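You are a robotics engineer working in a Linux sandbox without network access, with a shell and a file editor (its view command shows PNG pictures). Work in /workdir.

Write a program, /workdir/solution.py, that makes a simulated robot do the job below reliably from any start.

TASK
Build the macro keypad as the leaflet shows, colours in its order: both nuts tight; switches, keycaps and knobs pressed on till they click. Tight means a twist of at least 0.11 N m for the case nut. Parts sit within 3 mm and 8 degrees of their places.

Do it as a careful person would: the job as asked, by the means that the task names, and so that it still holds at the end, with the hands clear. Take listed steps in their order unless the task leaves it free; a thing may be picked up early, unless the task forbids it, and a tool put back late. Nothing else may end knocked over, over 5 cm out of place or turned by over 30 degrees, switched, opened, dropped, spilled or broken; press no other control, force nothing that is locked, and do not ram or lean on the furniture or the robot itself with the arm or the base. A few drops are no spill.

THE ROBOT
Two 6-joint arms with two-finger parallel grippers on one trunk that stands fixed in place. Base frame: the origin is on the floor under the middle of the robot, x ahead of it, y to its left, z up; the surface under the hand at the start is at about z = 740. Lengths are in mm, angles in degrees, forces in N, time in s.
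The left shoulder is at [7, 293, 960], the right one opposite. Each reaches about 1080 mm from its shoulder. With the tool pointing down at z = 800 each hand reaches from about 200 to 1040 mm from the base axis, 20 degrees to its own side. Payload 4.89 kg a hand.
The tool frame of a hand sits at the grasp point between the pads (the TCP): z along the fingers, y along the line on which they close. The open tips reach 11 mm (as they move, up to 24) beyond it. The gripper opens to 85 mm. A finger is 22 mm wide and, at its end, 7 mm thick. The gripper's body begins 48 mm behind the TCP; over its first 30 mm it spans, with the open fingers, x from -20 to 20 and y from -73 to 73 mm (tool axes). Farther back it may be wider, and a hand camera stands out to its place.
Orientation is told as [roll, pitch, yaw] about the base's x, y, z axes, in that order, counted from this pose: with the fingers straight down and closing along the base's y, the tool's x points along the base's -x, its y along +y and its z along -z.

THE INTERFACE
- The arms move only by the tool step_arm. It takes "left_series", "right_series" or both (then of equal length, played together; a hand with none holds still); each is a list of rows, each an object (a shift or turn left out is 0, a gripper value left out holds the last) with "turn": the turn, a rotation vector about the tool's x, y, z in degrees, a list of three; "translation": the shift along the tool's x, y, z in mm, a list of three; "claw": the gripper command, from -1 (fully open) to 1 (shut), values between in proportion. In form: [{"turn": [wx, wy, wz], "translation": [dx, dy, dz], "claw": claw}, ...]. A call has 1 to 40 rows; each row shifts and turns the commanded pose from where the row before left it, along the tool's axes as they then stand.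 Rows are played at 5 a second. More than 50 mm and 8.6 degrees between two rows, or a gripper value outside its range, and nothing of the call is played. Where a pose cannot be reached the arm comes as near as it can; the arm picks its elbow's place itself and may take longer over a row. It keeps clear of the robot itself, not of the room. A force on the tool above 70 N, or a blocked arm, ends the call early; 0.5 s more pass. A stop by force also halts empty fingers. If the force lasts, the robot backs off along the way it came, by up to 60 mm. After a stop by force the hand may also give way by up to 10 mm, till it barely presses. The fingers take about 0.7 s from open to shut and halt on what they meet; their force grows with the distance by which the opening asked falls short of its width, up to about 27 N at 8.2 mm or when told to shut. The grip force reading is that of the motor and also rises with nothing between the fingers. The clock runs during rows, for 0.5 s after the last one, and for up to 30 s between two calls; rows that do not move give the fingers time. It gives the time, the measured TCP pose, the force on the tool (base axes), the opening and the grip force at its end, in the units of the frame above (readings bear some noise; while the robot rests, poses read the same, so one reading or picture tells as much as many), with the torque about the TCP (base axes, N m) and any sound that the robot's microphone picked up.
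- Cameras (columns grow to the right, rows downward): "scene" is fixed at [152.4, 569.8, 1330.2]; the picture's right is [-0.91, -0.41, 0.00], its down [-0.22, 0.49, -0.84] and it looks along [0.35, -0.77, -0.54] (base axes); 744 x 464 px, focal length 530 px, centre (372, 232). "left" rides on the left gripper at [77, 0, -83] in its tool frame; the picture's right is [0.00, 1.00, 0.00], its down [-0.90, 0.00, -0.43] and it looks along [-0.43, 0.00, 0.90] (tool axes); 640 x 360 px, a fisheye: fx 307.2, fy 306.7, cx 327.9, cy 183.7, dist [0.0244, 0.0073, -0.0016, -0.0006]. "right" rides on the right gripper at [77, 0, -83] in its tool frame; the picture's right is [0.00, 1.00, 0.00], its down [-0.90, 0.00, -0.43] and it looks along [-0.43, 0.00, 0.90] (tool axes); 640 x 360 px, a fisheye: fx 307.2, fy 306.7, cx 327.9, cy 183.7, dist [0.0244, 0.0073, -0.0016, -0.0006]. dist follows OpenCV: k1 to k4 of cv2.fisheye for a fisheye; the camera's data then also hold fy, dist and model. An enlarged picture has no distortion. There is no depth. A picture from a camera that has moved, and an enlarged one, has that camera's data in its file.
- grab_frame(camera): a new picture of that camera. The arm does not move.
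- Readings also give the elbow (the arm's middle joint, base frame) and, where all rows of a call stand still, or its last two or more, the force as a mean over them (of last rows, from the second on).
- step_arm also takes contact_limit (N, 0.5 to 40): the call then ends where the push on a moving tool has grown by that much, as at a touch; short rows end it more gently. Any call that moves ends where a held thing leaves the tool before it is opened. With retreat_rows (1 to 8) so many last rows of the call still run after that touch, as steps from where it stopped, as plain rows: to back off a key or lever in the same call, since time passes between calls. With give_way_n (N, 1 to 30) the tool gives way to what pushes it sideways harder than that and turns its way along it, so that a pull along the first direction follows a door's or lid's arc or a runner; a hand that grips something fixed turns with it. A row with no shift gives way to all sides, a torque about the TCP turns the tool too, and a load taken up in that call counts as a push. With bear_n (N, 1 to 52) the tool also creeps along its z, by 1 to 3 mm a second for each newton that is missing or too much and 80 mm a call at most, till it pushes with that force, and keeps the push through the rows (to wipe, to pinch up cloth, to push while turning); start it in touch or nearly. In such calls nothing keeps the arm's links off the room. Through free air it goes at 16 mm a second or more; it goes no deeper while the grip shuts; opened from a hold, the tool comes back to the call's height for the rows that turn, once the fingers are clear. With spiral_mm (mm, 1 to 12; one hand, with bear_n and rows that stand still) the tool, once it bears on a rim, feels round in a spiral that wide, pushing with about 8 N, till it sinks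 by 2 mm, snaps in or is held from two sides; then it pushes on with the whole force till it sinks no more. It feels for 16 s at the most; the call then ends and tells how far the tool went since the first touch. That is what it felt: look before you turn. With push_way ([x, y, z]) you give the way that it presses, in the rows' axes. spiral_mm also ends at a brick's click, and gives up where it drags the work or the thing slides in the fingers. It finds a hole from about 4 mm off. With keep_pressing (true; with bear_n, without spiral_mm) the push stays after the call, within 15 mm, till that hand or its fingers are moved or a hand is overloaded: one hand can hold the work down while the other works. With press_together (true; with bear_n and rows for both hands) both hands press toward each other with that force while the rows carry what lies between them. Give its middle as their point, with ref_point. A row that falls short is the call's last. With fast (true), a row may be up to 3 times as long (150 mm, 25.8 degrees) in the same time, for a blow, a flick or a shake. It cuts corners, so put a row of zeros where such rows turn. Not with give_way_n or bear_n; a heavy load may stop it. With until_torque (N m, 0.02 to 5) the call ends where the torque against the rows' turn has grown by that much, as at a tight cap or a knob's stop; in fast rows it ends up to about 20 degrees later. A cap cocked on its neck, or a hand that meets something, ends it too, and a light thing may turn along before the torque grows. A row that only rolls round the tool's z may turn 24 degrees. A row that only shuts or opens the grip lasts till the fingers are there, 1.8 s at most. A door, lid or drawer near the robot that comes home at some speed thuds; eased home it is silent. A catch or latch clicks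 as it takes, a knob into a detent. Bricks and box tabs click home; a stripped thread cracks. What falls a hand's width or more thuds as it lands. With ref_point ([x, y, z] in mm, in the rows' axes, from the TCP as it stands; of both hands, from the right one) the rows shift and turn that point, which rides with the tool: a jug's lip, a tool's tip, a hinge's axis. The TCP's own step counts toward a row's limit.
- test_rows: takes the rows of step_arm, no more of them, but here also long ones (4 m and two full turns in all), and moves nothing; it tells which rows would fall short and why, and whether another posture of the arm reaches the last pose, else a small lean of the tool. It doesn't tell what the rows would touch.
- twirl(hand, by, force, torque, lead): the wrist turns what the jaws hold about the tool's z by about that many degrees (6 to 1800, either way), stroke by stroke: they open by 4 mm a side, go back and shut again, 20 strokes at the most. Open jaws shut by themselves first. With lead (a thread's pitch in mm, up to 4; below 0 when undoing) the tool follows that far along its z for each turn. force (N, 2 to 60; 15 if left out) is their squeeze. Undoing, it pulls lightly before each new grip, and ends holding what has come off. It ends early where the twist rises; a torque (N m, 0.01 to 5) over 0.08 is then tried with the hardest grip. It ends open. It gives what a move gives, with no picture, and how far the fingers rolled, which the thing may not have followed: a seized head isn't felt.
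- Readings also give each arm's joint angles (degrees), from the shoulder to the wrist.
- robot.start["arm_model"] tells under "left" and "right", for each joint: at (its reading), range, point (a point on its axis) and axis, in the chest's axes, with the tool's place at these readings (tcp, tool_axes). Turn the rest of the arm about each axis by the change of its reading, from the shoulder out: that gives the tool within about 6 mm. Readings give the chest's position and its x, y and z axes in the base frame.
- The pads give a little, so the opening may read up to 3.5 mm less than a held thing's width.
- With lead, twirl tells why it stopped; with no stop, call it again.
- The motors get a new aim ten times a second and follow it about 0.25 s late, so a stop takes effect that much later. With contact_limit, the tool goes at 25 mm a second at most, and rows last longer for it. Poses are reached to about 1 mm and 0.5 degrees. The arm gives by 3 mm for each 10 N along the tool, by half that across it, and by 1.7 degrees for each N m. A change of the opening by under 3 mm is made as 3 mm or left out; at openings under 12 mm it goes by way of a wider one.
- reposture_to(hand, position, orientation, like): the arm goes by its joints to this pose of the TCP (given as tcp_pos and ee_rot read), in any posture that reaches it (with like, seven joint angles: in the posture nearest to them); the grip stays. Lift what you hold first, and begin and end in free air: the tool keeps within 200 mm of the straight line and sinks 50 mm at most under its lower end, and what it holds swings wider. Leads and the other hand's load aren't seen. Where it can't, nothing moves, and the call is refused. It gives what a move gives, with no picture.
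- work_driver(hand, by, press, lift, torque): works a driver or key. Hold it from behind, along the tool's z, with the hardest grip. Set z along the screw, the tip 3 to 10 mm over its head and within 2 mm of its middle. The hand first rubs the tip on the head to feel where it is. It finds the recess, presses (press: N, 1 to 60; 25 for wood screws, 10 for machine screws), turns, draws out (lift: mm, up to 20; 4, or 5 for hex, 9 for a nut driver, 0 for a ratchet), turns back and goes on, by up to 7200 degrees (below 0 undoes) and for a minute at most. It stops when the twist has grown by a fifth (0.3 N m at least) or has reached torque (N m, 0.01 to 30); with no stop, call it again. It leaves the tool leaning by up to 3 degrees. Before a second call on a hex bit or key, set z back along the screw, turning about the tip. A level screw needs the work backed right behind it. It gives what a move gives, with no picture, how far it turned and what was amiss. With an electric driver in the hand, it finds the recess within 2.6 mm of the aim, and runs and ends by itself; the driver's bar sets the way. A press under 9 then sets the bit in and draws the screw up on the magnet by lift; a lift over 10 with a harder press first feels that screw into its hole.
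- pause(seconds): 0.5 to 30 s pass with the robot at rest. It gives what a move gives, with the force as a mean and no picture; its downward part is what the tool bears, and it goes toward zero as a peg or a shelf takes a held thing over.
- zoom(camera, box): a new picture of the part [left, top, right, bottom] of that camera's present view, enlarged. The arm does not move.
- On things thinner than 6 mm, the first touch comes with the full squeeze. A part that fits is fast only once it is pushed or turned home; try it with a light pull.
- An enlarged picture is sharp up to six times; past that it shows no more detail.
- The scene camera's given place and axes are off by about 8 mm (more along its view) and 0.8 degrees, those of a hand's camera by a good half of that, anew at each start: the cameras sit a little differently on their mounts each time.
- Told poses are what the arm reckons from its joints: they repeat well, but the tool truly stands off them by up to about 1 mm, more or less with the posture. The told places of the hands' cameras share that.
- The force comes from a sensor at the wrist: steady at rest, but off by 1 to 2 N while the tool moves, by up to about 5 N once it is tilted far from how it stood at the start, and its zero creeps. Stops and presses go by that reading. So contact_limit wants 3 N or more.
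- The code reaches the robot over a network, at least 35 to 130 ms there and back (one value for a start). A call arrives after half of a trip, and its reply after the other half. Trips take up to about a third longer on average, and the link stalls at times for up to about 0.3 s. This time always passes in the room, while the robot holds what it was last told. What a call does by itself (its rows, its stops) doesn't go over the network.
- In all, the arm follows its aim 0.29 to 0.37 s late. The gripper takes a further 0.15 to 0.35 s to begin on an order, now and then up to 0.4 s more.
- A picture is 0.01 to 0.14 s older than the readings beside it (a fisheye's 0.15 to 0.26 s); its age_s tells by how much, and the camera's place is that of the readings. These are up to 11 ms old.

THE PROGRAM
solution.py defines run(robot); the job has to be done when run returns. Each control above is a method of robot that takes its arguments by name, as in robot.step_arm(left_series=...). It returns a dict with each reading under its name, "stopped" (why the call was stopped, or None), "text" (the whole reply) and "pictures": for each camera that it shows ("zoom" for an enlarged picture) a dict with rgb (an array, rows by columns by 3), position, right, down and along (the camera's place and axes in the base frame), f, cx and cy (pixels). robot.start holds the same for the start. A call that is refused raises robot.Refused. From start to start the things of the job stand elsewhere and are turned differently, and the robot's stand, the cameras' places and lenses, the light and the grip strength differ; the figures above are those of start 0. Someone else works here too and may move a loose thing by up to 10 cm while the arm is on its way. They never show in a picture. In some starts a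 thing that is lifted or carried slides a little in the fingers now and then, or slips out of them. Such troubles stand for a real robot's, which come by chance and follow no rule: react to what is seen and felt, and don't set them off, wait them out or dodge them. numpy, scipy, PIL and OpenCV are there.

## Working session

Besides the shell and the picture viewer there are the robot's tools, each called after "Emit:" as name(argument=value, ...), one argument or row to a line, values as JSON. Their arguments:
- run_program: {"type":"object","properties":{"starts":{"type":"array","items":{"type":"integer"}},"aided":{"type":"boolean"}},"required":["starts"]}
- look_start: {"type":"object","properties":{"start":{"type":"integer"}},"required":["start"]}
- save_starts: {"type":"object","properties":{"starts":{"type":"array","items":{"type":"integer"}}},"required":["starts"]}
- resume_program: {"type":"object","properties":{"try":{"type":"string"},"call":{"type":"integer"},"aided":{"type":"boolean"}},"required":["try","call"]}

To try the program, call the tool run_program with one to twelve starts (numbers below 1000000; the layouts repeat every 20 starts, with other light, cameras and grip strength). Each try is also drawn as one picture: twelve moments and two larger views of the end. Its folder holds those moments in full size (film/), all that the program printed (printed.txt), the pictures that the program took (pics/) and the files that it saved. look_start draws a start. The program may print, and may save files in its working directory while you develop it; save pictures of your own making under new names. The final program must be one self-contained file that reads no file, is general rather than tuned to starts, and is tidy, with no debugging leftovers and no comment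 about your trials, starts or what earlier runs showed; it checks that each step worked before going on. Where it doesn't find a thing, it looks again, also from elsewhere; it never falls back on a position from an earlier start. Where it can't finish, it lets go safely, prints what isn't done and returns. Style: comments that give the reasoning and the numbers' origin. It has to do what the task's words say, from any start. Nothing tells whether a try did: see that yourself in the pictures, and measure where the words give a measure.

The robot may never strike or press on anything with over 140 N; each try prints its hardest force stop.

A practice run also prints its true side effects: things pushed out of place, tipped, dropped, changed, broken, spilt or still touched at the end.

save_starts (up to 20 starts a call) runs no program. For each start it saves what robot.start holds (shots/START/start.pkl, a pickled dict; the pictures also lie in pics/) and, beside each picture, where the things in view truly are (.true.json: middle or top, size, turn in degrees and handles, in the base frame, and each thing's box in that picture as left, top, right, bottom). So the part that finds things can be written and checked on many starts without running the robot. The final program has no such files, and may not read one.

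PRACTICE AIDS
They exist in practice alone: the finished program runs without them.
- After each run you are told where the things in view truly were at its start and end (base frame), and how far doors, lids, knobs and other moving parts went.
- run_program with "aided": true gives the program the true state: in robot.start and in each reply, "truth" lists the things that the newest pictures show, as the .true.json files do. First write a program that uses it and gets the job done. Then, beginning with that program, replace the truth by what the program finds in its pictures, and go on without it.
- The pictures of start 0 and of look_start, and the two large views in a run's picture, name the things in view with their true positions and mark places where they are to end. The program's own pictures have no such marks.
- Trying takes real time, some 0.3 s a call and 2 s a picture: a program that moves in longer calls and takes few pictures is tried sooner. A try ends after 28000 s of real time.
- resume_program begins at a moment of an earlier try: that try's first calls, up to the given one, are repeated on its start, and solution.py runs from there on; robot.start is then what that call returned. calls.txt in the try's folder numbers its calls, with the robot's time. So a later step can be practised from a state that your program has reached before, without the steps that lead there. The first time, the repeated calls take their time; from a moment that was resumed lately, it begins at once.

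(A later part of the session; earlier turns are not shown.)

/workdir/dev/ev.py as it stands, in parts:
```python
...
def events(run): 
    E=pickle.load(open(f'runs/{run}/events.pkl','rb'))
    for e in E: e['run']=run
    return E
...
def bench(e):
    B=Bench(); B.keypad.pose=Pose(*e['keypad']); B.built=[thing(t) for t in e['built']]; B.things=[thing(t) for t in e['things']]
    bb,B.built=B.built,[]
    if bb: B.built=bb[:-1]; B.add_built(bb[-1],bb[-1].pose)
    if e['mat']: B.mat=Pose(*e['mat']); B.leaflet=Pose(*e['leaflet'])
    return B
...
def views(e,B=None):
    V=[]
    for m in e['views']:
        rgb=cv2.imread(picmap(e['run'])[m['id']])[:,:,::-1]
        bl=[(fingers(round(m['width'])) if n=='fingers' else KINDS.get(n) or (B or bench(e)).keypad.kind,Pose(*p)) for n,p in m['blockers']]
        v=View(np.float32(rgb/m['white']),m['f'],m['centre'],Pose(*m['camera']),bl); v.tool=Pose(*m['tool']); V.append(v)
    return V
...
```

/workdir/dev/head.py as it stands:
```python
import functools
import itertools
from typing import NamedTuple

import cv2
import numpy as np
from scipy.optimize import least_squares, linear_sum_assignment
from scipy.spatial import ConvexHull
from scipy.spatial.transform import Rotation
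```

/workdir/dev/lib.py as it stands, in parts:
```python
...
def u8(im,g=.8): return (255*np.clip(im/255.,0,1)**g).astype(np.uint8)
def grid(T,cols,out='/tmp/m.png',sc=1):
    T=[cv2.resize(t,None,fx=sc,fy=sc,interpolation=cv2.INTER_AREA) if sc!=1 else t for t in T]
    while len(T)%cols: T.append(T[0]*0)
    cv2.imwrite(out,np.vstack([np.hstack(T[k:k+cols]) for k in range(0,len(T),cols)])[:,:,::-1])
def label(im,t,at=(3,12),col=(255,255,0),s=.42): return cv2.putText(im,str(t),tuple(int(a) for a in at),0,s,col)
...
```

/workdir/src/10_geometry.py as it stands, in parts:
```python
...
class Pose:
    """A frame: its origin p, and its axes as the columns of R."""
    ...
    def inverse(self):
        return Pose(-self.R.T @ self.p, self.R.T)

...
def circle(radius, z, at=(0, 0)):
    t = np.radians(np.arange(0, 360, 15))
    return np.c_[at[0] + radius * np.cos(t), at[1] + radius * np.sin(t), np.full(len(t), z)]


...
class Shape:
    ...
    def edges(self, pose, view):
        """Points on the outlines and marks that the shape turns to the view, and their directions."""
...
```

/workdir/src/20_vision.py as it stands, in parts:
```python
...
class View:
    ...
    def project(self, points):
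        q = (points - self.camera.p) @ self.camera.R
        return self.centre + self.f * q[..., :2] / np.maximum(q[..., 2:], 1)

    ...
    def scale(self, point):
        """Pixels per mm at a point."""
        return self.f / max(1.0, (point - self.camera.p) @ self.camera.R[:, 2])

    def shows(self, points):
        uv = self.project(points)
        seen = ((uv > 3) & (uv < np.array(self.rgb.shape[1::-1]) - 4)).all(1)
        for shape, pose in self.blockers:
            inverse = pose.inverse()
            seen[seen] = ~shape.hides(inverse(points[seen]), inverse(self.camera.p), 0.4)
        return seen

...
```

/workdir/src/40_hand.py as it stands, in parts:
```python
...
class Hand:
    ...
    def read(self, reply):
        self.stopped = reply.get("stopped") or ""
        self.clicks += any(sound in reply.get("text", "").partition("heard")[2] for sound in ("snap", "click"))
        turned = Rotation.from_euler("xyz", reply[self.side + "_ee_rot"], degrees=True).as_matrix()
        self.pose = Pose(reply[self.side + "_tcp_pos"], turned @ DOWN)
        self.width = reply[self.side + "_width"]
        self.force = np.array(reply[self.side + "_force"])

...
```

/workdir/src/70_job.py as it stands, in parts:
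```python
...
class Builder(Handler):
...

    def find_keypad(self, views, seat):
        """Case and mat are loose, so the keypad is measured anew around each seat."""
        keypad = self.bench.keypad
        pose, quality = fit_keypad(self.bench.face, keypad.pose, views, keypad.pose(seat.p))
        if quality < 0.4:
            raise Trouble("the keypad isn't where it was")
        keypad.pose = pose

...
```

```bash
cd /workdir; cut -c1-150 runs/026_start9/log.txt | sed -n '1,/TAKE battery/p' | head -50
```

```text
    10 c9 calibrate left 0.92 [ 0.41 -0.72 -0.07] [1.08 1.03 0.89]
    15 c14 calibrate right 0.96 [1.72 0.21 4.31] [1.1  1.01 0.89]
    27 c32 survey [ 658.1 -146.9  748.2] y0.1 t0.0 {'boa': 1, 'pla': 1, 'bat': 1, 'wei': 1, 'nut': 2, 'kno': 2, 'red': 1, 'whi': 1, 'swi': 6, 'blu': 1
    63 c35 leaflet ['red', 'orange', 'yellow', 'green', 'blue', 'white']
    63 c35 TAKE weight
    67 c39    fit weight [ 734.9 -118.9  748.2] y23.4 t0.0 q0.69 d [-1.03  0.29 -0.  ]
    67 c39   pick weight right [ 734.9 -118.9  771.2] y23.4 t0.0 w 56 gap 4 risk 3.0
    72 c41    feel left 4.4 F [ 0.3 -0.4  1.5] off [0.19 0.14] stop
    73 c42    feel left 4.4 F [ 0.3 -0.9  2.2] off [0.23 0.05] stop
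    73 c42 TROUBLE the fingers touched something on their way to the weight
    91 c62 survey [ 658.  -147.6  748.2] y-0.0 t0.0 {'boa': 1, 'pla': 1, 'bat': 1, 'wei': 1, 'nut': 2, 'kno': 2, 'red': 1, 'blu': 1, 'whi': 1, 'swi': 
    91 c62 TAKE weight
   127 c67    fit weight [ 735.2 -118.6  746.8] y23.4 t0.6 q0.67 d [-0.01  0.6  -1.41]
   127 c67   pick weight right [ 735.3 -118.8  769.8] y23.4 t0.6 w 56 gap 4 risk 18.0
   132 c69    feel left 5.4 F [ 0.2 -0.3  0.7] off [0.23 0.35] stop
   133 c70    feel left 5.4 F [-0.3 -1.3  2. ] off [0.23 0.35] stop
   133 c70 TROUBLE the fingers touched something on their way to the weight
   151 c90 survey [ 658.4 -145.4  748.2] y0.1 t0.0 {'boa': 1, 'pla': 1, 'bat': 1, 'wei': 1, 'nut': 2, 'kno': 2, 'red': 1, 'yel': 1, 'blu': 1, 'whi': 1
   151 c90 TAKE weight
   186 c95    fit weight [ 735.  -118.9  748.2] y23.3 t0.0 q0.73 d [-0.82  0.79 -0.  ]
   186 c95   pick weight right [ 735.  -118.9  771.2] y23.3 t0.0 w 56 gap 4 risk 33.0
   191 c97    feel left 4.7 F [-0.1 -0.9  1.4] off [0.53 0.19] stop
   192 c98    feel left 4.7 F [ 0.7 -0.4  1.3] off [0.44 0.15] stop
   192 c98 TROUBLE the fingers touched something on their way to the weight
   210 c118 survey [ 658.1 -145.7  748.2] y0.4 t0.0 {'boa': 1, 'pla': 1, 'bat': 1, 'wei': 1, 'nut': 2, 'kno': 2, 'red': 1, 'blu': 1, 'yel': 1, 'whi': 
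   210 c118 TAKE weight
   244 c123    fit weight [ 734.8 -118.6  748.2] y23.5 t0.0 q0.68 d [-0.94  0.96 -0.  ]
   244 c123   pick weight right [ 734.8 -118.6  771.2] y23.5 t0.0 w 56 gap 4 risk 48.0
   249 c125    feel left -0.1 F [ 0.1 -0.4  0.5] off [ 0.12 -0.08] 
   253 c127    picked w 56.0
   254 c129    keypad q0.83 d [ 0.21 -1.05] [ 658.  -146.7  748.2] y-0.0 t0.0
   254 c130    check_hold weight q0.89 d [-0.91 -0.09  1.25] rot [-0.01 -0.84  0.09]
   259 c133    feel left 0.3 F [ 0.1 -0.1  0.5] off [ 0.16 -0.02]  at [ 0.18 45.03 13.14] r 0
   262 c136    keypad q0.72 d [0.02 0.01] [ 658.  -146.7  748.2] y-0.1 t0.0
   262 c136    seat_error weight q0.90 d [-0.08 -0.2  -0.36] rot [-0.1  -0.14 -0.15]
   262 c136 TAKE battery
```

```bash
cd /workdir; cut -c1-150 runs/026_start9/log.txt | sed -n '/TAKE knob/,$p' | grep -v "^ *[0-9]* c[0-9]* *!" | sed -e 's/F \[[^]]*\] off \[[^]]*\]//' | head -120
```

```text
  1269 c537 TAKE knob
  1276 c541    fit knob [ 883.5 -345.6  747.8] y-174.9 t54.6 s1.51 d [0.01 0.88 3.62] 0.6s
  1276 c541   pick knob right [ 864.6 -348.5  769.5] y5.6 t35.1 w 19.5 gap 4 risk 2.8
  1285 c543    feel left -0.4  
  1288 c545    picked w 19.2
  1288 c545   set down knob [ 729.3 -115.2  749.3] y-180.0 t3.6 tool [ 734.4 -115.2  777.3] y-0.0 t16.0
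  1294 c547    feel left 0.2   at [71.78 30.29  9.24] r 0
  1296 c548    feel left 2.0   at [71.88 30.39  2.74] r 0
  1303 c554    fit knob [ 730.3 -115.3  748.2] y-6.9 t0.0 s1.53 d [1.35 0.29 0.  ] 0.6s
  1303 c554   pick knob right [ 730.3 -115.3  777.5] y8.1 t0.0 w 19.6 gap 4 risk 2.9
  1308 c556    feel left -0.1  
  1312 c558    picked w 19.5
  1314 c560    keypad q0.68 d [-0.07  0.14] [ 657.7 -145.8  748.2] y-0.1 t0.0
  1314 c561    check_hold knob q0.84 d [-0.08 -0.08 -2.  ] rot [ 0.01  0.84 -0.04]
  1318 c563    feel left 12.7  stop at [ -0.35 -46.28  38.5 ] r 75
  1322 c566    feel left 12.7  stop at [  0.85 -45.88  38.5 ] r 75
  1326 c569    feel left 12.8  stop at [  0.77 -44.7   38.6 ] r 75
  1330 c572    feel left 12.7  stop at [ -0.53 -45.11  38.5 ] r 75
  1334 c575    feel left 12.8  stop at [ -1.25 -45.98  38.6 ] r 75
  1338 c578    feel left 12.6  stop at [ -0.14 -46.48  38.4 ] r 75
  1342 c581    feel left 12.7  stop at [  0.5  -47.21  38.5 ] r 75
  1346 c584    feel left 12.7  stop at [  1.74 -45.62  38.5 ] r 75
  1350 c587    feel left 12.6  stop at [  0.75 -44.56  38.4 ] r 75
  1354 c590    feel left 12.6  stop at [ -0.9  -44.87  38.4 ] r 75
  1358 c593    feel left 12.7  stop at [ -1.48 -45.43  38.5 ] r 75
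  1362 c596    feel left 12.7  stop at [ -0.78 -47.23  38.5 ] r 75
  1366 c599    feel left 12.5  stop at [  0.52 -47.51  38.3 ] r 75
  1367 c600 TROUBLE the knob doesn't go in
  1369 c601   set down knob [ 594.  -190.4  748.2] y-15.0 t0.0 tool [ 593.5 -190.3  775.4] y0.0 t0.0
  1378 c603    feel left -0.1   at [-63.28 -44.59   7.9 ] r 0
  1379 c604    feel left 2.3  stop at [-62.78 -44.69   2.  ] r 0
  1397 c625 survey [ 658.1 -145.5  748.2] y0.1 t0.0 {'kno': 2}
  1397 c625 TAKE knob
  1435 c630    fit knob [ 902.1 -427.6  740.2] y1.2 t0.0 s1.63 d [0.   0.05 0.  ] 0.6s
  1435 c630   pick knob right [ 902.1 -427.6  769.5] y-13.8 t0.0 w 19.6 gap 4 risk 2.8
  1440 c632    feel left -0.1  
  1443 c634    picked w 19.5
  1448 c636    keypad q0.65 d [-0.64 -0.33] [ 657.6 -145.8  748.2] y-0.0 t0.0
  1448 c637    check_hold knob q0.84 d [0.15 0.01 0.16] rot [-0.09 -0.63 -0.04]
  1452 c639    feel left 1.5  stop at [  0.32 -45.87  27.34] r 75
  1455 c642    keypad q0.73 d [-0.2   0.19] [ 657.4 -145.6  748.2] y-0.0 t0.0
  1455 c642    seat_error knob q0.82 d [ 0.16 -0.17  0.87] rot [0.29 0.01 0.3 ]
  1462 c645    feel left 0.7  
  1464 c646    press 22 sank 2.1 F [-4.6 -1.5 21. ]
  1467 c649    keypad q0.68 d [ 0.23 -0.22] [ 657.6 -145.9  748.2] y-0.0 t0.0
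  1467 c649    seat_error knob q0.80 d [ 0.06  0.02 -0.81] rot [ 0.67 -0.34 -0.  ]
  1467 c649 TAKE knob
  1471 c653    fit knob [ 593.  -190.2  752.1] y1.7 t0.6 s1.48 d [-1.43 -0.46  3.92] 0.6s
  1471 c653   pick knob right [ 593.  -190.   781.5] y16.7 t0.6 w 19.6 gap 4 risk 2.9
  1476 c655    feel left 0.1  
  1479 c657    picked w 20.0
  1482 c659    keypad q0.74 d [ 0.33 -0.02] [ 657.9 -145.9  748.2] y0.0 t0.0
  1482 c660    check_hold knob q0.82 d [-0.61 -0.05  1.14] rot [-0.29  1.12 -0.02]
  1486 c662    feel left 13.4  stop at [ -0.12 -76.94  39.18] r -60
  1489 c665    feel left 13.5  stop at [  1.3  -77.27  39.28] r -60
  1493 c668    feel left 13.6  stop at [  0.5  -76.47  39.38] r -60
  1497 c671    feel left 13.5  stop at [ -0.63 -76.21  39.27] r -60
  1501 c674    feel left 13.1  stop at [ -0.97 -76.87  38.88] r -60
  1505 c677    feel left 13.4  stop at [ -0.5  -77.57  39.18] r -60
  1509 c680    feel left 13.4  stop at [  0.99 -77.87  39.18] r -60
  1512 c683    feel left 13.7  stop at [  1.57 -76.82  39.47] r -60
  1516 c686    feel left 13.5  stop at [  1.14 -74.97  39.28] r -60
  1520 c689    feel left 13.4  stop at [ -1.19 -75.77  39.18] r -60
  1524 c692    feel left 13.3  stop at [ -1.67 -76.47  39.08] r -60
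  1528 c695    feel left 13.3  stop at [ -1.01 -78.68  39.07] r -60
  1532 c698    feel left 13.2  stop at [  0.99 -79.09  38.97] r -60
  1533 c699 TROUBLE the knob doesn't go in
  1535 c700   set down knob [ 594.1 -220.4  748.2] y-15.0 t0.0 tool [ 593.1 -220.4  778.8] y0.0 t0.0
  1542 c702    feel left 0.2   at [-63.4  -74.5    8.18] r 0
  1544 c703    feel left 2.6  stop at [-63.4  -74.5    2.28] r 0
  1563 c724 survey [ 658.  -145.6  748.2] y-0.0 t0.0 {'kno': 1}
  1563 c724 TAKE knob
  1601 c729    fit knob [ 594.4 -220.3  748.2] y-5.2 t0.0 s1.48 d [ 0.03 -0.13 -0.  ] 0.8s
  1601 c729   pick knob right [ 594.4 -220.3  777.5] y9.8 t0.0 w 19.6 gap 4 risk 2.8
  1606 c731    feel left -0.3  
  1610 c733    picked w 19.5
  1613 c735    keypad q0.71 d [-0.36 -0.16] [ 657.5 -145.8  748.2] y0.1 t0.0
  1613 c736    check_hold knob q0.85 d [-0.44 -0.04 -2.09] rot [ 0.06  1.12 -0.06]
  1616 c738    feel left 12.7  stop at [  0.61 -76.78  38.48] r -60
  1620 c741    feel left 12.8  stop at [  0.81 -76.88  38.58] r -60
  1624 c744    feel left 12.9  stop at [  0.31 -76.68  38.68] r -60
  1628 c747    feel left 12.9  stop at [ -0.38 -75.67  38.68] r -60
  1632 c750    feel left 13.0  stop at [ -0.71 -76.89  38.79] r -60
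  1636 c753    feel left 12.8  stop at [ -0.79 -78.27  38.58] r -60
  1640 c756    feel left 12.7  stop at [  0.91 -77.98  38.48] r -60
  1644 c759    feel left 12.9  stop at [  2.12 -76.28  38.68] r -60
  1648 c762    feel left 12.8  stop at [  1.32 -75.58  38.58] r -60
  1652 c765    feel left 12.7  stop at [ -0.81 -75.09  38.49] r -60
  1656 c768    feel left 13.0  stop at [ -1.87 -77.33  38.79] r -60
  1660 c771    feel left 12.7  stop at [ -1.11 -78.93  38.48] r -60
  1664 c774    feel left 12.9  stop at [  0.79 -78.39  38.69] r -60
  1666 c775 TROUBLE the knob doesn't go in
  1667 c776   set down knob [ 594.1 -220.4  748.2] y-15.0 t0.0 tool [ 593.9 -220.4  775. ] y0.0 t0.0
  1675 c778    feel left 0.2   at [-63.39 -74.37   8.19] r 0
  1677 c779    feel left 2.4  stop at [-63.29 -74.28   2.09] r 0
  1696 c800 survey [ 658.1 -144.4  748.2] y0.1 t0.0 {}
  1696 c800 TAKE knob
  1696 c800 TROUBLE no knob is to be seen
  1732 c818 survey [ 658.2 -144.7  748.2] y0.1 t0.0 {'kno': 1}
  1732 c818 TAKE knob
  1771 c823    fit knob [ 593.9 -220.   748.2] y-4.5 t0.0 s1.46 d [-0.44  0.33 -0.  ] 0.7s
  1771 c823   pick knob right [ 593.9 -220.   777.5] y10.5 t0.0 w 19.6 gap 4 risk 2.8
  1776 c825    feel left 0.1  
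  1779 c827    picked w 19.5
  1782 c829    keypad q0.73 d [-0.3  -1.03] [ 658.  -145.8  748.2] y0.1 t0.0
  1782 c830    check_hold knob q0.84 d [-0.58 -0.05 -2.  ] rot [-0.02  0.74 -0.03]
  1786 c832    feel left 12.8  stop at [  0.09 -76.18  38.6 ] r -60
  1790 c835    feel left 12.6  stop at [  0.84 -76.79  38.4 ] r -60
  1794 c838    feel left 12.6  stop at [  0.83 -76.66  38.4 ] r -60
  1798 c841    feel left 12.8  stop at [  0.08 -76.25  38.61] r -60
  1802 c844    feel left 12.5  stop at [ -0.96 -77.08  38.3 ] r -60
  1806 c847    feel left 12.5  stop at [ -0.37 -77.96  38.3 ] r -60
  1810 c850    feel left 12.5  stop at [  0.12 -78.36  38.3 ] r -60
  1814 c853    feel left 12.6  stop at [  1.52 -76.87  38.4 ] r -60
  1818 c856    feel left 12.5  stop at [  1.33 -75.56  38.3 ] r -60
  1822 c859    feel left 12.6  stop at [ -1.27 -75.15  38.4 ] r -60
  1826 c862    feel left 12.6  stop at [ -1.78 -77.05  38.4 ] r -60
  1830 c865    feel left 12.6  stop at [ -0.9  -78.13  38.41] r -60
  1834 c868    feel left 12.5  stop at [  1.   -78.83  38.31] r -60
  1835 c869 TROUBLE the knob doesn't go in
```

```bash
cd /workdir; cat dev/ev.py dev/stat.py; cat src/20_vision.py
```

```text
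exec(open('/workdir/dev/lib.py').read())
KINDS={k.name:k for k in (WEIGHT,BATTERY,BOARD,PLATE,CASE,LEAFLET)+SMALL}
def events(run): 
    E=pickle.load(open(f'runs/{run}/events.pkl','rb'))
    for e in E: e['run']=run
    return E
def thing(t): return Thing(KINDS[t[0]],Pose(*t[2]),t[1])
def bench(e):
    B=Bench(); B.keypad.pose=Pose(*e['keypad']); B.built=[thing(t) for t in e['built']]; B.things=[thing(t) for t in e['things']]
    bb,B.built=B.built,[]
    if bb: B.built=bb[:-1]; B.add_built(bb[-1],bb[-1].pose)
    if e['mat']: B.mat=Pose(*e['mat']); B.leaflet=Pose(*e['leaflet'])
    return B
@functools.lru_cache(None)
def picmap(run):
    ids=[int(l.split()[0]) for l in open(f'runs/{run}/calls.txt') if l.split()[-1]=='zoom']
    fs=sorted(glob.glob(f'runs/{run}/pics/*_zoom.png'),key=lambda f:int(f.split('/')[-1].split('_')[0]))
    return dict(zip(ids[::-1],fs[::-1]))
def views(e,B=None):
    V=[]
    for m in e['views']:
        rgb=cv2.imread(picmap(e['run'])[m['id']])[:,:,::-1]
        bl=[(fingers(round(m['width'])) if n=='fingers' else KINDS.get(n) or (B or bench(e)).keypad.kind,Pose(*p)) for n,p in m['blockers']]
        v=View(np.float32(rgb/m['white']),m['f'],m['centre'],Pose(*m['camera']),bl); v.tool=Pose(*m['tool']); V.append(v)
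    return V
def shape_of(e): return KINDS.get(e['kind']) or bench(e).face
def overlay(v,sh,pose,size=400,text='',start=None):
    im=u8(v.rgb,.7); k=size/640; im=cv2.resize(im,(size,size),interpolation=cv2.INTER_AREA)
    for p,col in ((start,(255,0,255)),(pose,(0,255,255))):
        if p is None: continue
        P=sh.edges(p,v)[0]
        for u in (v.project(P[v.shows(P)])+.5)*k-.5: cv2.circle(im,tuple(np.round(u).astype(int)),0,col,-1)
    return label(im,text)
def show(E,size=400,cols=4,start=False):
    T=[]
    for e in E:
        for v in views(e): T.append(overlay(v,shape_of(e),Pose(*e['result']),size,f"{e['run'][4:]} c{e['views'][0]['id']} {e['tag']} {e['quality']:.2f}",Pose(*e['start']) if start and 'start' in e else None))
    grid(T,cols)
if __name__=='__main__' and sys.argv[0].endswith('ev.py'):
    E=[]
    for a in sys.argv[2:]:
        run,ids=a.split(':'); run=run.replace('_','_start') if 'start' not in run else run; lo=[list(map(int,x.split('-'))) for x in ids.split(',')]
        E+=[e for e in events(run) if 'result' in e and any(r[0]<=e['views'][-1]['id']<=r[-1] for r in lo)]
    sz=int(sys.argv[1]); show(E,sz,max(1,1600//sz))
import sys,glob,re,collections,numpy as np
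np.set_printoptions(suppress=True,precision=1,linewidth=200)
ST=dict(weight=7.6,battery=7.6,board=.3,plate=2.4,nut=4.5,switch=.1,cap=.6,knob=-.5)
R=collections.defaultdict(list); num=r'-?\d+\.?\d*(?:e-?\d+)?'
for f in sorted(sum([glob.glob(f'/workdir/runs/{r}_start*/log.txt') for r in sys.argv[1:]],[])):
    cur=None
    for l in open(f):
        if 'check_hold' in l:
            w=l.split(); v=[float(x) for x in re.findall(num,l.split(' q')[1])]; cur=dict(id=f.split('/')[-2].replace('start','')+w[1],q=v[0],d=v[1:4],r=v[4:7],h=[],p=[],se=[]); k=w[3]; R[k].append(cur)
        elif 'TAKE' in l or 'pick ' in l: cur=None
        elif cur and 'feel left' in l and not cur['se']: cur['h'].append(round(float(l.split()[4])+ST[k],1))
        elif cur and 'press' in l: cur['p'].append((int(l.split()[3]),float(l.split()[5])))
        elif cur and 'seat_error' in l: v=[float(x) for x in re.findall(num,l.split(' q')[1])]; cur['se'].append(v[:4])
for k,L in R.items():
    H=np.array([c['h'][-1] for c in L if c['h']]); D=np.array([c['d']+c['r'] for c in L]); S=np.array([c['se'][-1] for c in L if c['se']])
    print(k,len(L),'h',np.percentile(H,[0,50,100]),'d',D.mean(0),'sd',D.std(0),'seat q%.2f'%S[:,0].min(),'dz',np.percentile(S[:,3],[0,50,100]))
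    for c in L:
        if len(c['h'])!=1 or (np.abs(D.mean(0)-(c['d']+c['r']))>[.8,.8,.8,3,3,3]).any() or len(c['p'])>1 or (k!='knob' and len(c['se'])>1): print('    ',c['id'],c['q'],np.array(c['d']+c['r']),c['h'][:6],c['p'],len(c['se']))
# ---------------------------------------------------------------------------------------------
# Vision. A thing is found by laying its known edges over the edges in the pictures: `scan`
# tries all places and turns coarsely, `refine` then fits the pose to a fraction of a pixel.
# ---------------------------------------------------------------------------------------------

def sample(image, uv):
    return cv2.remap(image, uv[..., 0].astype(np.float32), uv[..., 1].astype(np.float32),
                     cv2.INTER_LINEAR, borderMode=cv2.BORDER_REPLICATE)


class View:
    """A pinhole picture with its camera's pose, and the (shape, pose) pairs that block its sight."""

    def __init__(self, rgb, f, centre, camera, blockers=()):
        self.rgb, self.f, self.centre, self.camera = rgb, f, np.array(centre, float), camera
        self.blockers = list(blockers)
        self.tones = {}

    def project(self, points):
        q = (points - self.camera.p) @ self.camera.R
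        return self.centre + self.f * q[..., :2] / np.maximum(q[..., 2:], 1)

    def ground(self, uv, z):
        """Where the rays through these pixels reach height z."""
        rays = np.insert((np.asarray(uv, float) - self.centre) / self.f, 2, 1, axis=-1) @ self.camera.R.T
        return self.camera.p + rays * (z - self.camera.p[2]) / rays[..., 2:]

    def scale(self, point):
        """Pixels per mm at a point."""
        return self.f / max(1.0, (point - self.camera.p) @ self.camera.R[:, 2])

    def shows(self, points):
        uv = self.project(points)
        seen = ((uv > 3) & (uv < np.array(self.rgb.shape[1::-1]) - 4)).all(1)
        for shape, pose in self.blockers:
            inverse = pose.inverse()
            seen[seen] = ~shape.hides(inverse(points[seen]), inverse(self.camera.p), 0.4)
        return seen

    def tone(self, blur):
        """The root of the colours, which evens out the contrast of dark and bright edges."""
        blur = round(max(blur, 1.0) * 2) / 2
        tone = self.tones.pop(blur, None)
        if tone is None:
            tone = cv2.GaussianBlur(np.sqrt(self.rgb.astype(np.float32) + 4), (0, 0), blur)
        self.tones = dict(list(self.tones.items())[-1:] + [(blur, tone)])  # each takes 5 MB, so two are kept
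        return tone

    def outline(self, points):
        return cv2.convexHull(np.round(np.clip(self.project(points), -1e4, 1e4)).astype(np.int32))

    def cover(self, shape, pose, grow=0.0):
        """The pixels that a shape covers, grown (or shrunk) by so many mm."""
        mask = np.zeros(self.rgb.shape[:2], np.uint8)
        for solid in shape.solids:
            cv2.fillConvexPoly(mask, self.outline(pose(solid)), 1)
        size = 2 * min(40, round(abs(grow) * self.scale(pose(shape.middle)))) + 1
        return (cv2.dilate if grow > 0 else cv2.erode)(mask, np.ones((size, size), np.uint8)) > 0

    def normals(self, points, directions):
        uv = self.project(points)
        tangent = unit(self.project(points + 0.1 * directions) - uv)
        return uv, np.c_[tangent[:, 1], -tangent[:, 0]]


class Overhead(View):
    """Views redrawn as one picture with x to the right and y up, px pixels per mm at height z.

    A single view keeps its camera's place, so that upright sides still show as they did.
    `grain` holds each pixel's edge as strength * (cos, sin) of twice its direction.
    """

    def __init__(self, views, middle, half, z, px):
        width, height = np.round(2 * px * np.broadcast_to(half, 2)).astype(int)
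        eye = views[0].camera.p if len(views) == 1 else np.r_[middle[:2], 2e4]
        centre = np.array([width, height]) / 2 + px * (eye[:2] - middle[:2]) * [1, -1]
        super().__init__(None, px * (eye[2] - z), centre, Pose(eye, np.diag([1, -1, -1])))
        self.z, self.px = z, px
        points = self.ground(np.stack(np.meshgrid(np.arange(width), np.arange(height)), -1), z)
        total, weights = np.zeros((height, width, 5), np.float32), np.zeros((height, width), np.float32)
        for view in views:
            clear = np.pad(np.ones(np.array(view.rgb.shape[:2]) - 8, np.uint8), 4)
            for shape, pose in view.blockers:
                clear[view.cover(shape, pose, 1.5)] = 0
            uv = view.project(points)
            clear = sample(clear, uv)
            left, top, columns, rows = cv2.boundingRect(clear)
            if min(columns, rows) < 2:
                continue
            part = np.s_[top:top + rows, left:left + columns]
            tone = sample(view.tone(0.6 * view.scale(np.r_[middle[:2], z]) / px), uv[part])
            dy, dx = np.gradient(tone, axis=(0, 1))
            grain = np.stack([(dx * dx - dy * dy).sum(2), (2 * dx * dy).sum(2)], -1)
            grain /= np.linalg.norm(grain, axis=2, keepdims=True) + 0.03  # well above the noise
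            weight = clear[part] * unit(view.camera.p - points[part])[..., 2] ** 30  # the steepest look wins
            total[part] += weight[..., None] * np.concatenate([tone ** 2 - 4, grain], -1)
            weights[part] += weight
        total /= weights[..., None] + 1e-30
        self.rgb, self.grain, self.clear = total[..., :3], total[..., 3:], weights > 0

    def match(self, shape, pose, reach, paint=None):
        """How well the shape fits at each shift up to `reach` mm (one figure, or x and y).

        `paint` is a picture of how well each pixel's colour suits the shape, from 0 to 1.
        """
        uv, normal = self.normals(*shape.edges(pose, self))
        corner = np.floor(uv.min(0)).astype(int) - 4
        size = np.ceil(uv.max(0)).astype(int) + 5 - corner
        column, row = (np.round(uv).astype(int) - corner).T
        layers = self.grain if paint is None else np.dstack([self.grain, np.float32(paint)])
        pattern = np.zeros((size[1], size[0], layers.shape[2]), np.float32)
        np.add.at(pattern, (row, column, 0), (normal[:, 0] ** 2 - normal[:, 1] ** 2) / len(uv))
        np.add.at(pattern, (row, column, 1), 2 * normal[:, 0] * normal[:, 1] / len(uv))
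        if paint is not None:  # the colour should be inside the outline, and not around it
            inside = cv2.fillConvexPoly(np.zeros(pattern.shape[:2]), cv2.convexHull(np.c_[column, row]), 1)
            around = cv2.dilate(inside, np.ones((7, 7))) - inside
            pattern[..., 2] = inside / inside.sum() - around / around.sum()
        margin = np.round(np.broadcast_to(reach, 2) * self.px).astype(int)
        window = cv2.warpAffine(layers, np.c_[np.eye(2), margin - corner], tuple(int(n) for n in size + 2 * margin))
        return cv2.matchTemplate(window, pattern, cv2.TM_CCORR)


def scan(shape, poses, tops, reach, paint=None):
    """Slides each of the poses over overhead pictures; gives (score, pose), the best first."""
    results = []
    for pose in poses:
        scores = np.mean([top.match(shape, pose, reach, paint) for top in tops], axis=0)
        _, score, _, where = cv2.minMaxLoc(scores)
        shift = (where - np.array(scores.shape[::-1]) // 2) * [1, -1] / tops[0].px
        results.append((score, pose.shifted(np.r_[shift, 0])))
    return sorted(results, key=lambda result: -result[0])


def peak_of(curves, index):
    """A parabola through each curve at its index: the top's offset, the height, and if it is a top."""
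    a, b, c = (curves[np.arange(len(index)), index + k] for k in (-1, 0, 1))
    return np.clip((a - c) / (2 * (a - 2 * b + c) - 1e-9), -0.5, 0.5), b, (b >= a) & (b >= c)


def nearest_edges(view, points, directions, reach):
    """For each model point: how far off (mm) the picture's edge is, which way, and its strength."""
    uv, normal = view.normals(points, directions)
    px = view.scale(points.mean(0))
    span = max(2.0, reach * px)
    step = max(0.5, span / 12)
    k = np.arange(-span - step, span + 1.5 * step, step)
    profile = sample(view.tone(max(0.1 * px, span / 8)), uv[:, None] + normal[:, None] * k[:, None])
    slope = np.linalg.norm(profile[:, 2:] - profile[:, :-2], axis=2) / (2 * step)
    peak = (slope[:, 1:-1] >= slope[:, :-2]) & (slope[:, 1:-1] > slope[:, 2:])
    merit = peak * np.sqrt(slope[:, 1:-1]) * np.exp(-(k[2:-2] / span) ** 2)
    best = np.argmax(merit, 1) + 1
    offset, height, _ = peak_of(slope, best)
    return (k[best + 1] + step * offset) / px, normal, height * px * (merit.max(1) > 0)


# How far a first guess may be off: x, y, z (mm) and turns about them (degrees).
FLAT = (10, 10, 0, 0, 0, 20)
FREE = (10, 10, 10, 20, 20, 20)


def refine(shape, pose, views, freedom=FLAT, reaches=(2, 1.2, 0.7, 0.5), axes=np.eye(3)):
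    """Fits a pose to the views. Gives it with the share of the shape's edges that were met."""
    prior = np.diag(1 / (np.r_[freedom[:3], np.radians(freedom[3:])] + 1e-5) ** 2)
    moved, quality = np.zeros(6), 0.0
    for reach in reaches:
        middle, rows = pose(shape.middle), []
        for view in views:
            points, directions = shape.edges(pose, view)
            seen = view.shows(points)
            if seen.sum() < 8:
                continue
            points = points[seen]
            offset, normal, strength = nearest_edges(view, points, directions[seen], reach)
            q = (points - view.camera.p) @ view.camera.R
            pull = np.c_[normal, -(normal * q[:, :2]).sum(1) / q[:, 2]] @ view.camera.R.T
            pull *= view.f / q[:, 2:] / view.scale(points.mean(0))
            slack = np.full(len(points), max(0.25, 0.8 / view.scale(points.mean(0))))
            rows.append(np.c_[pull @ axes, np.cross(points - middle, pull) @ axes,
                              offset, strength / (strength + 0.5), slack])
        if not rows:
            return pose, 0.0
        rows = np.vstack(rows)
        J, offset, trust, slack = rows[:, :6], rows[:, 6], rows[:, 7], rows[:, 8]
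        step = np.zeros(6)
        for _ in range(5):
            # Neighbouring points err alike, so together they count as no more than 20.
            weight = trust / (1 + ((offset - J @ step) / (reach / 3)) ** 2) / slack ** 2 * min(1, 20 / len(rows))
            step = np.linalg.solve(J.T @ (weight[:, None] * J) + prior, J.T @ (weight * offset) - prior @ moved)
        moved += step
        pose = pose.turned(turn(np.degrees(axes @ step[3:])), middle).shifted(axes @ step[:3])
        quality = float(np.mean(trust * np.exp(-0.5 * ((offset - J @ step) / slack) ** 2)))
    return pose, quality
```

```bash
cd /workdir; export OMP_NUM_THREADS=1; python dev/ev.py 320 026_9:541,554,561,630,637,653,660,729
```

```text
(no output)
```

View /tmp/m.png

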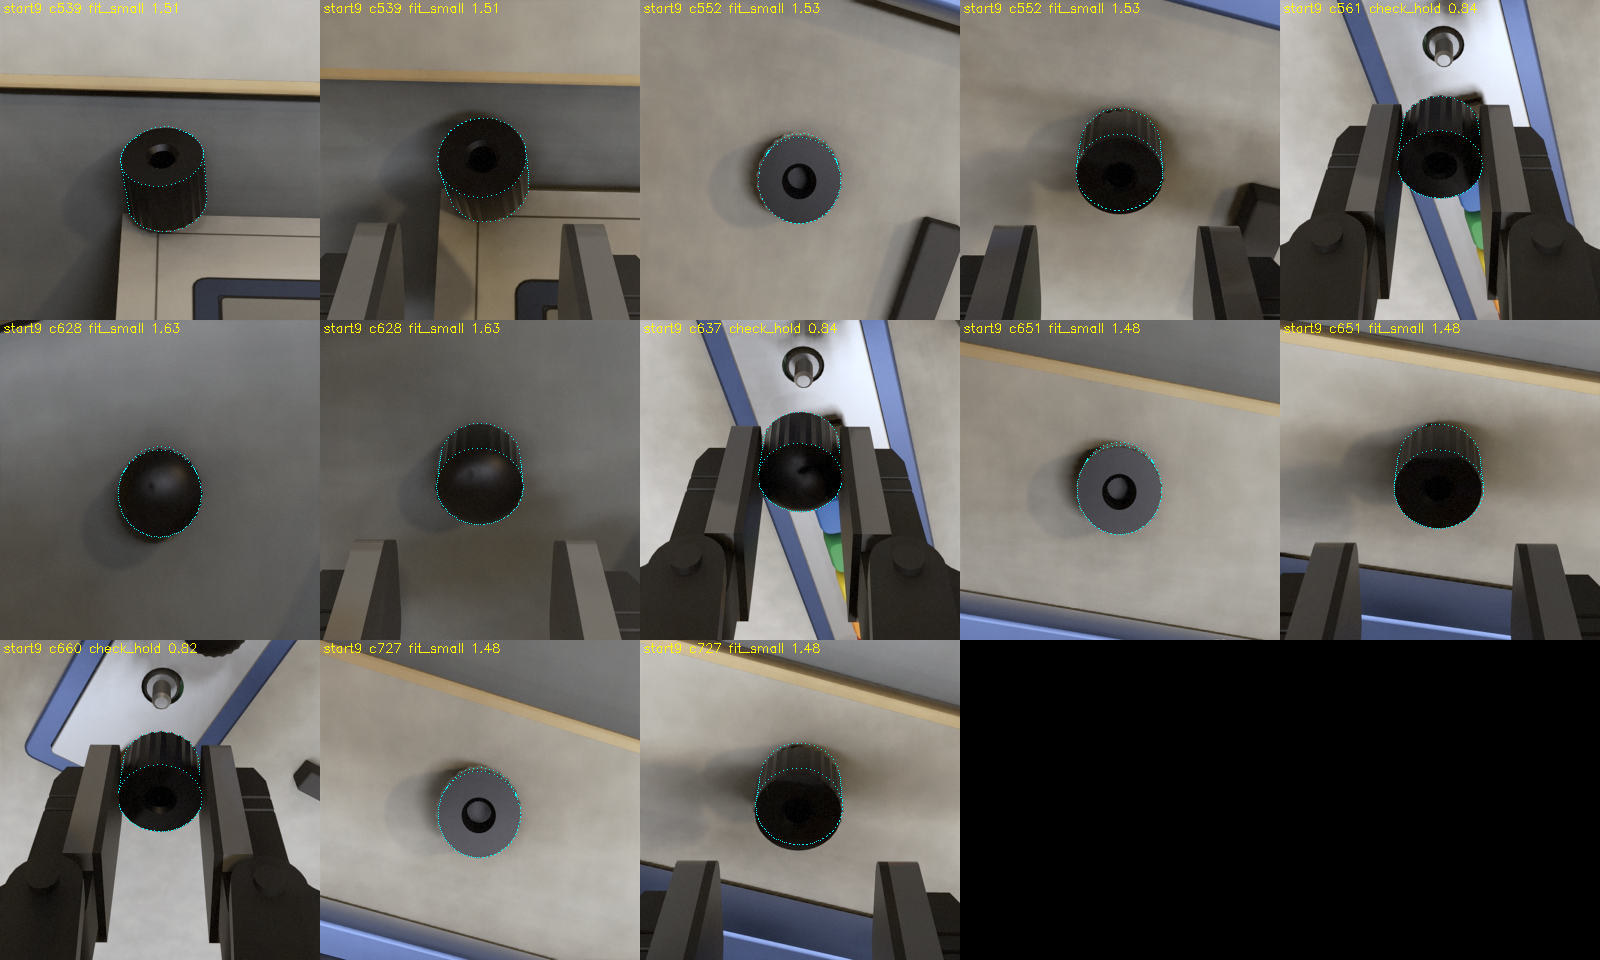

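```bash
cd /workdir; export OMP_NUM_THREADS=1; python dev/ev.py 400 026_9:39,123 026_16:209,235 026_12:506,658
```

```text
(no output)
```

View /tmp/m.png

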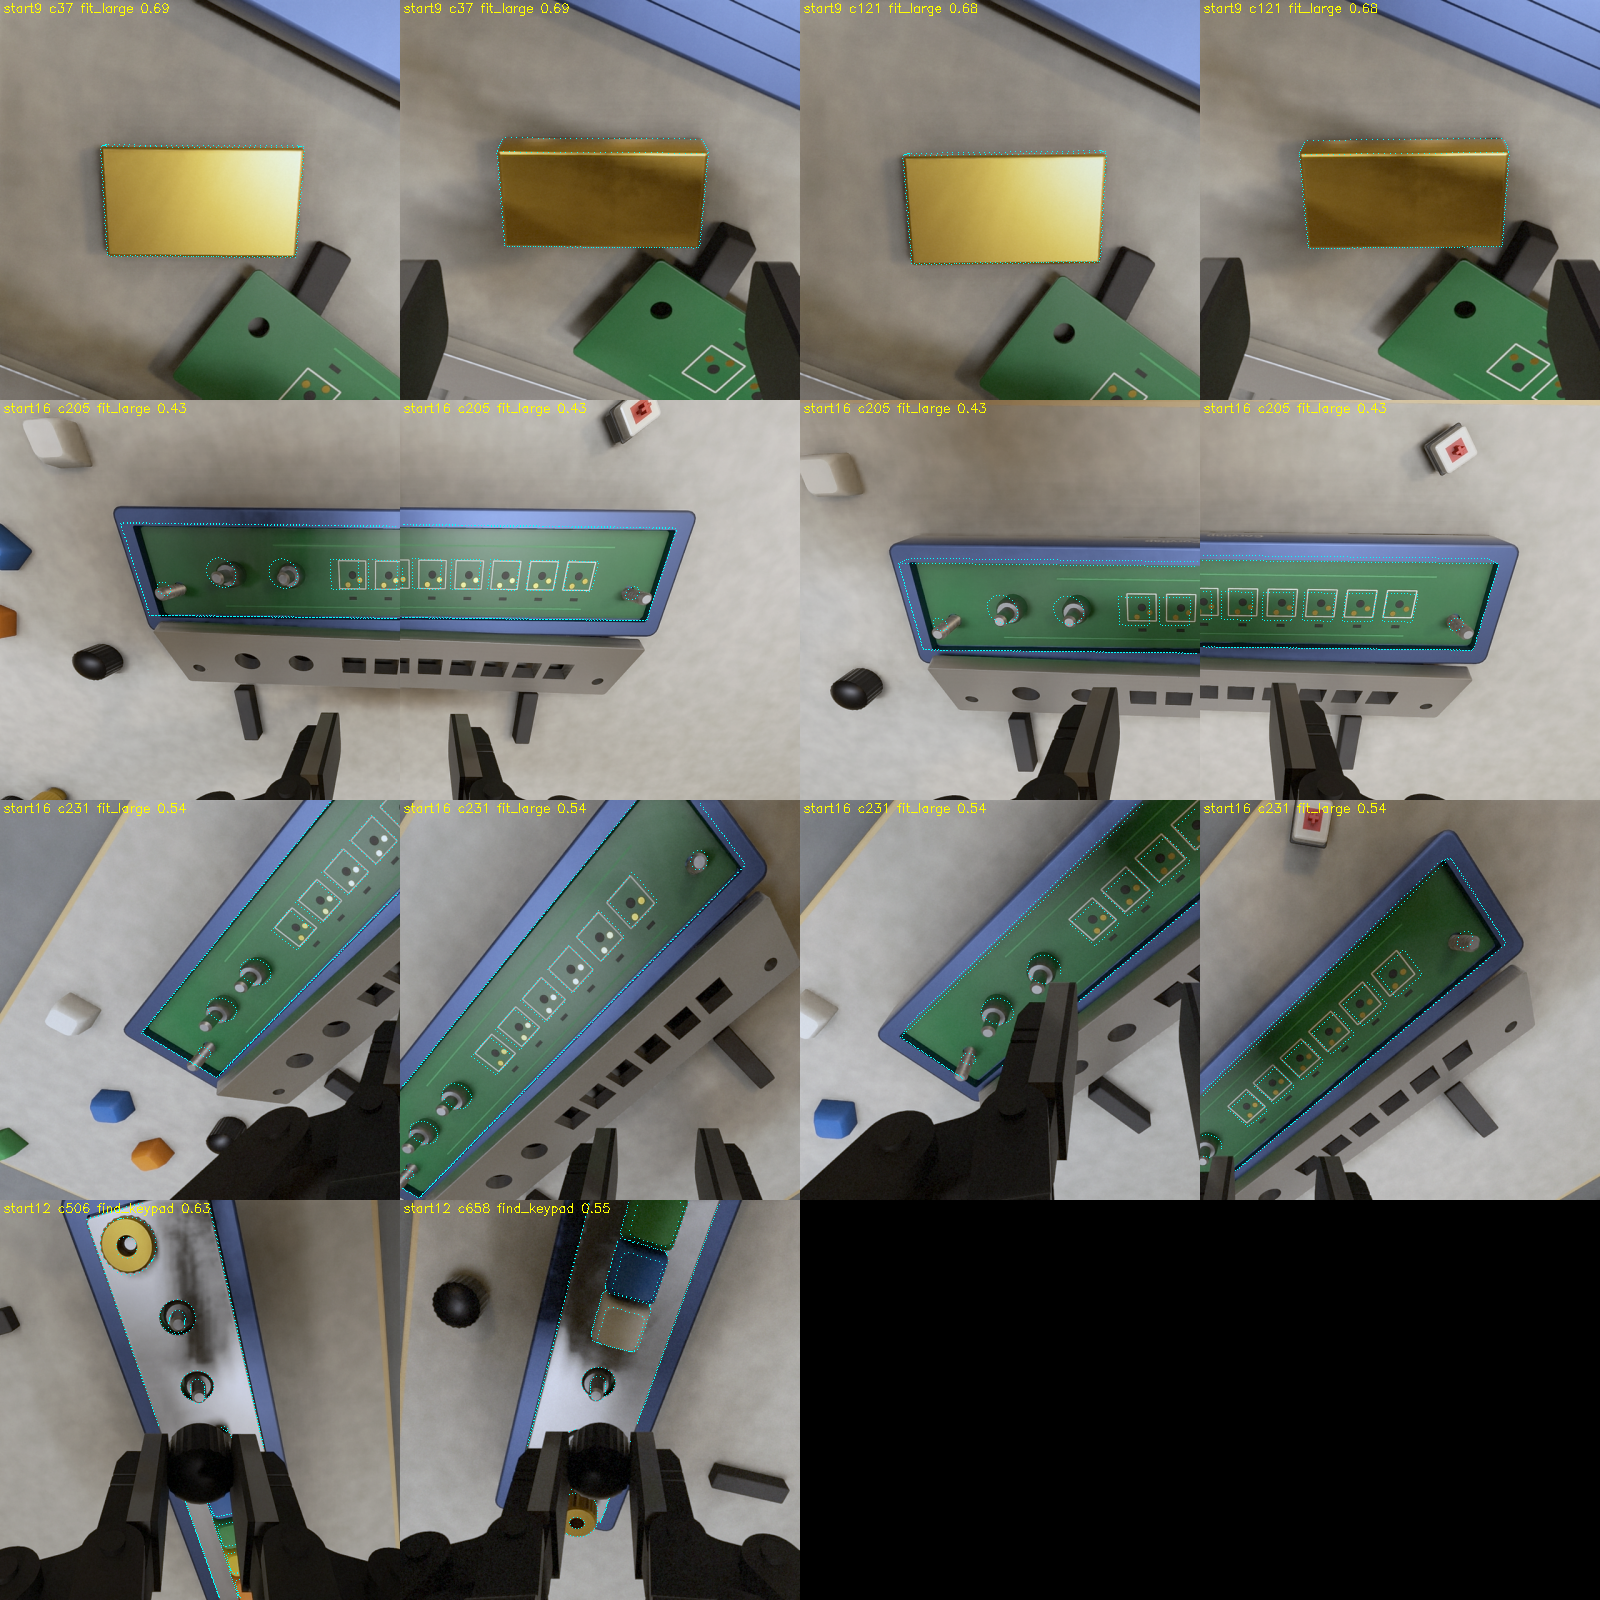

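```bash
cd /workdir; export OMP_NUM_THREADS=1; cat dev/lib.py; cat > /tmp/a.py <<'E'
exec(open('/workdir/dev/ev.py').read())
T=[]
for run,ids in (('026_start12',(506,582,658,681)),('026_start9',(560,636)),):
  for e in events(run):
    if e['tag']=='find_keypad' and e['views'][-1]['id'] in ids:
        v=views(e)[0]; B=bench(e); pose=Pose(*e['result'])
        loc=pose.inverse()(e['near']); 
        u=v.project(pose(np.r_[loc[:2],30])).round().astype(int)
        k=5; h=50
        im=cv2.resize(u8(v.rgb,.7)[u[1]-h:u[1]+h,u[0]-h:u[0]+h],None,fx=k,fy=k,interpolation=cv2.INTER_CUBIC)
        P=B.face.edges(pose,v)[0]
        for q in (v.project(P[v.shows(P)])-u+h+.5)*k-.5: cv2.circle(im,tuple(np.round(q).astype(int)),1,(0,255,255),-1)
        T.append(label(im,f"{run} {e['views'][-1]['id']} {v.scale(e['near']):.1f}px/mm"))
grid(T,3)
E
python /tmp/a.py
```

```text
"""exec the program's sources into this namespace + offline helpers"""
import glob,json,pickle,time,sys,os
os.chdir('/workdir')
exec(open('dev/head.py').read())
for _f in sorted(glob.glob('src/[1-9]*.py')): exec(compile(open(_f).read(),_f,'exec'))
np.set_printoptions(suppress=True,precision=2,linewidth=170)
Pose.__repr__=lambda s:f'{s.p.round(1)} y{s.yaw:.1f} t{s.tilt:.1f}'
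_G,_X=pickle.load(open('data/fcal.pkl','rb')); _GAUGE=np.array([0,-.15,-.7,-.12,0,0])
CASES=[(560,-100),(560,0),(560,-100),(710,-50),(610,50),(610,50),(560,-50),(660,50),(610,0),(660,-150),(660,0),(710,0),(710,-50),(560,0),(610,-100),(560,0),(710,-150),(560,-150),(710,-100),(560,50)]
def sv(s,n):
    c=json.load(open(f'data/sv{s}/{n:02d}.json')); h=[0,1,0,0,1,1,0,0,1,1,0,1,0,1,0,1][n]; x=_X[2*s+h]+_GAUGE
    U,_,Vt=np.linalg.svd(np.array([c['right'],c['down'],c['along']]).T); R=U@Vt
    v=View(cv2.imread(f'data/sv{s}/{n:02d}.png')[:,:,::-1].copy(),c['f'],(c['cx']-.5,c['cy']-.5),Pose(np.array(c['position'])+R@x[:3],R@turn(x[3:])))
    if 'MOUNT' in globals():
        tool=Pose(c['position'],R)*MOUNT.inverse(); v.blockers=[(fingers(85),tool)]
    return v
def truth(s):
    T={}
    for f in glob.glob(f'shots/{s}/pics/*.true.json'):
        for t in json.load(open(f))['things']: T[(t['name'],tuple(t['centre']))]=t
    return list(T.values())
def draw(im,v,shape,pose,col=(0,255,255),r=0):
    for u in v.project(shape.edges(pose,v)[0]): cv2.circle(im,tuple(np.round(np.clip(u,-9999,9999)).astype(int)),r,col,-1)
    return im
def u8(im,g=.8): return (255*np.clip(im/255.,0,1)**g).astype(np.uint8)
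def grid(T,cols,out='/tmp/m.png',sc=1):
    T=[cv2.resize(t,None,fx=sc,fy=sc,interpolation=cv2.INTER_AREA) if sc!=1 else t for t in T]
    while len(T)%cols: T.append(T[0]*0)
    cv2.imwrite(out,np.vstack([np.hstack(T[k:k+cols]) for k in range(0,len(T),cols)])[:,:,::-1])
def label(im,t,at=(3,12),col=(255,255,0),s=.42): return cv2.putText(im,str(t),tuple(int(a) for a in at),0,s,col)
def svs(s):
    V=[sv(s,n) for n in range(2,10)]
    for h in (0,1):
        Vs=[V[i] for i in ((0,1,4,5),(2,3,6,7))[h]]
        px=np.vstack([v.rgb[::8,::8].reshape(-1,3) for v in Vs]).astype(float)+2
        g=np.median(px/px.mean(1,keepdims=True),0)
        for v in Vs: v.rgb=np.float32(v.rgb/g)
    return V
```

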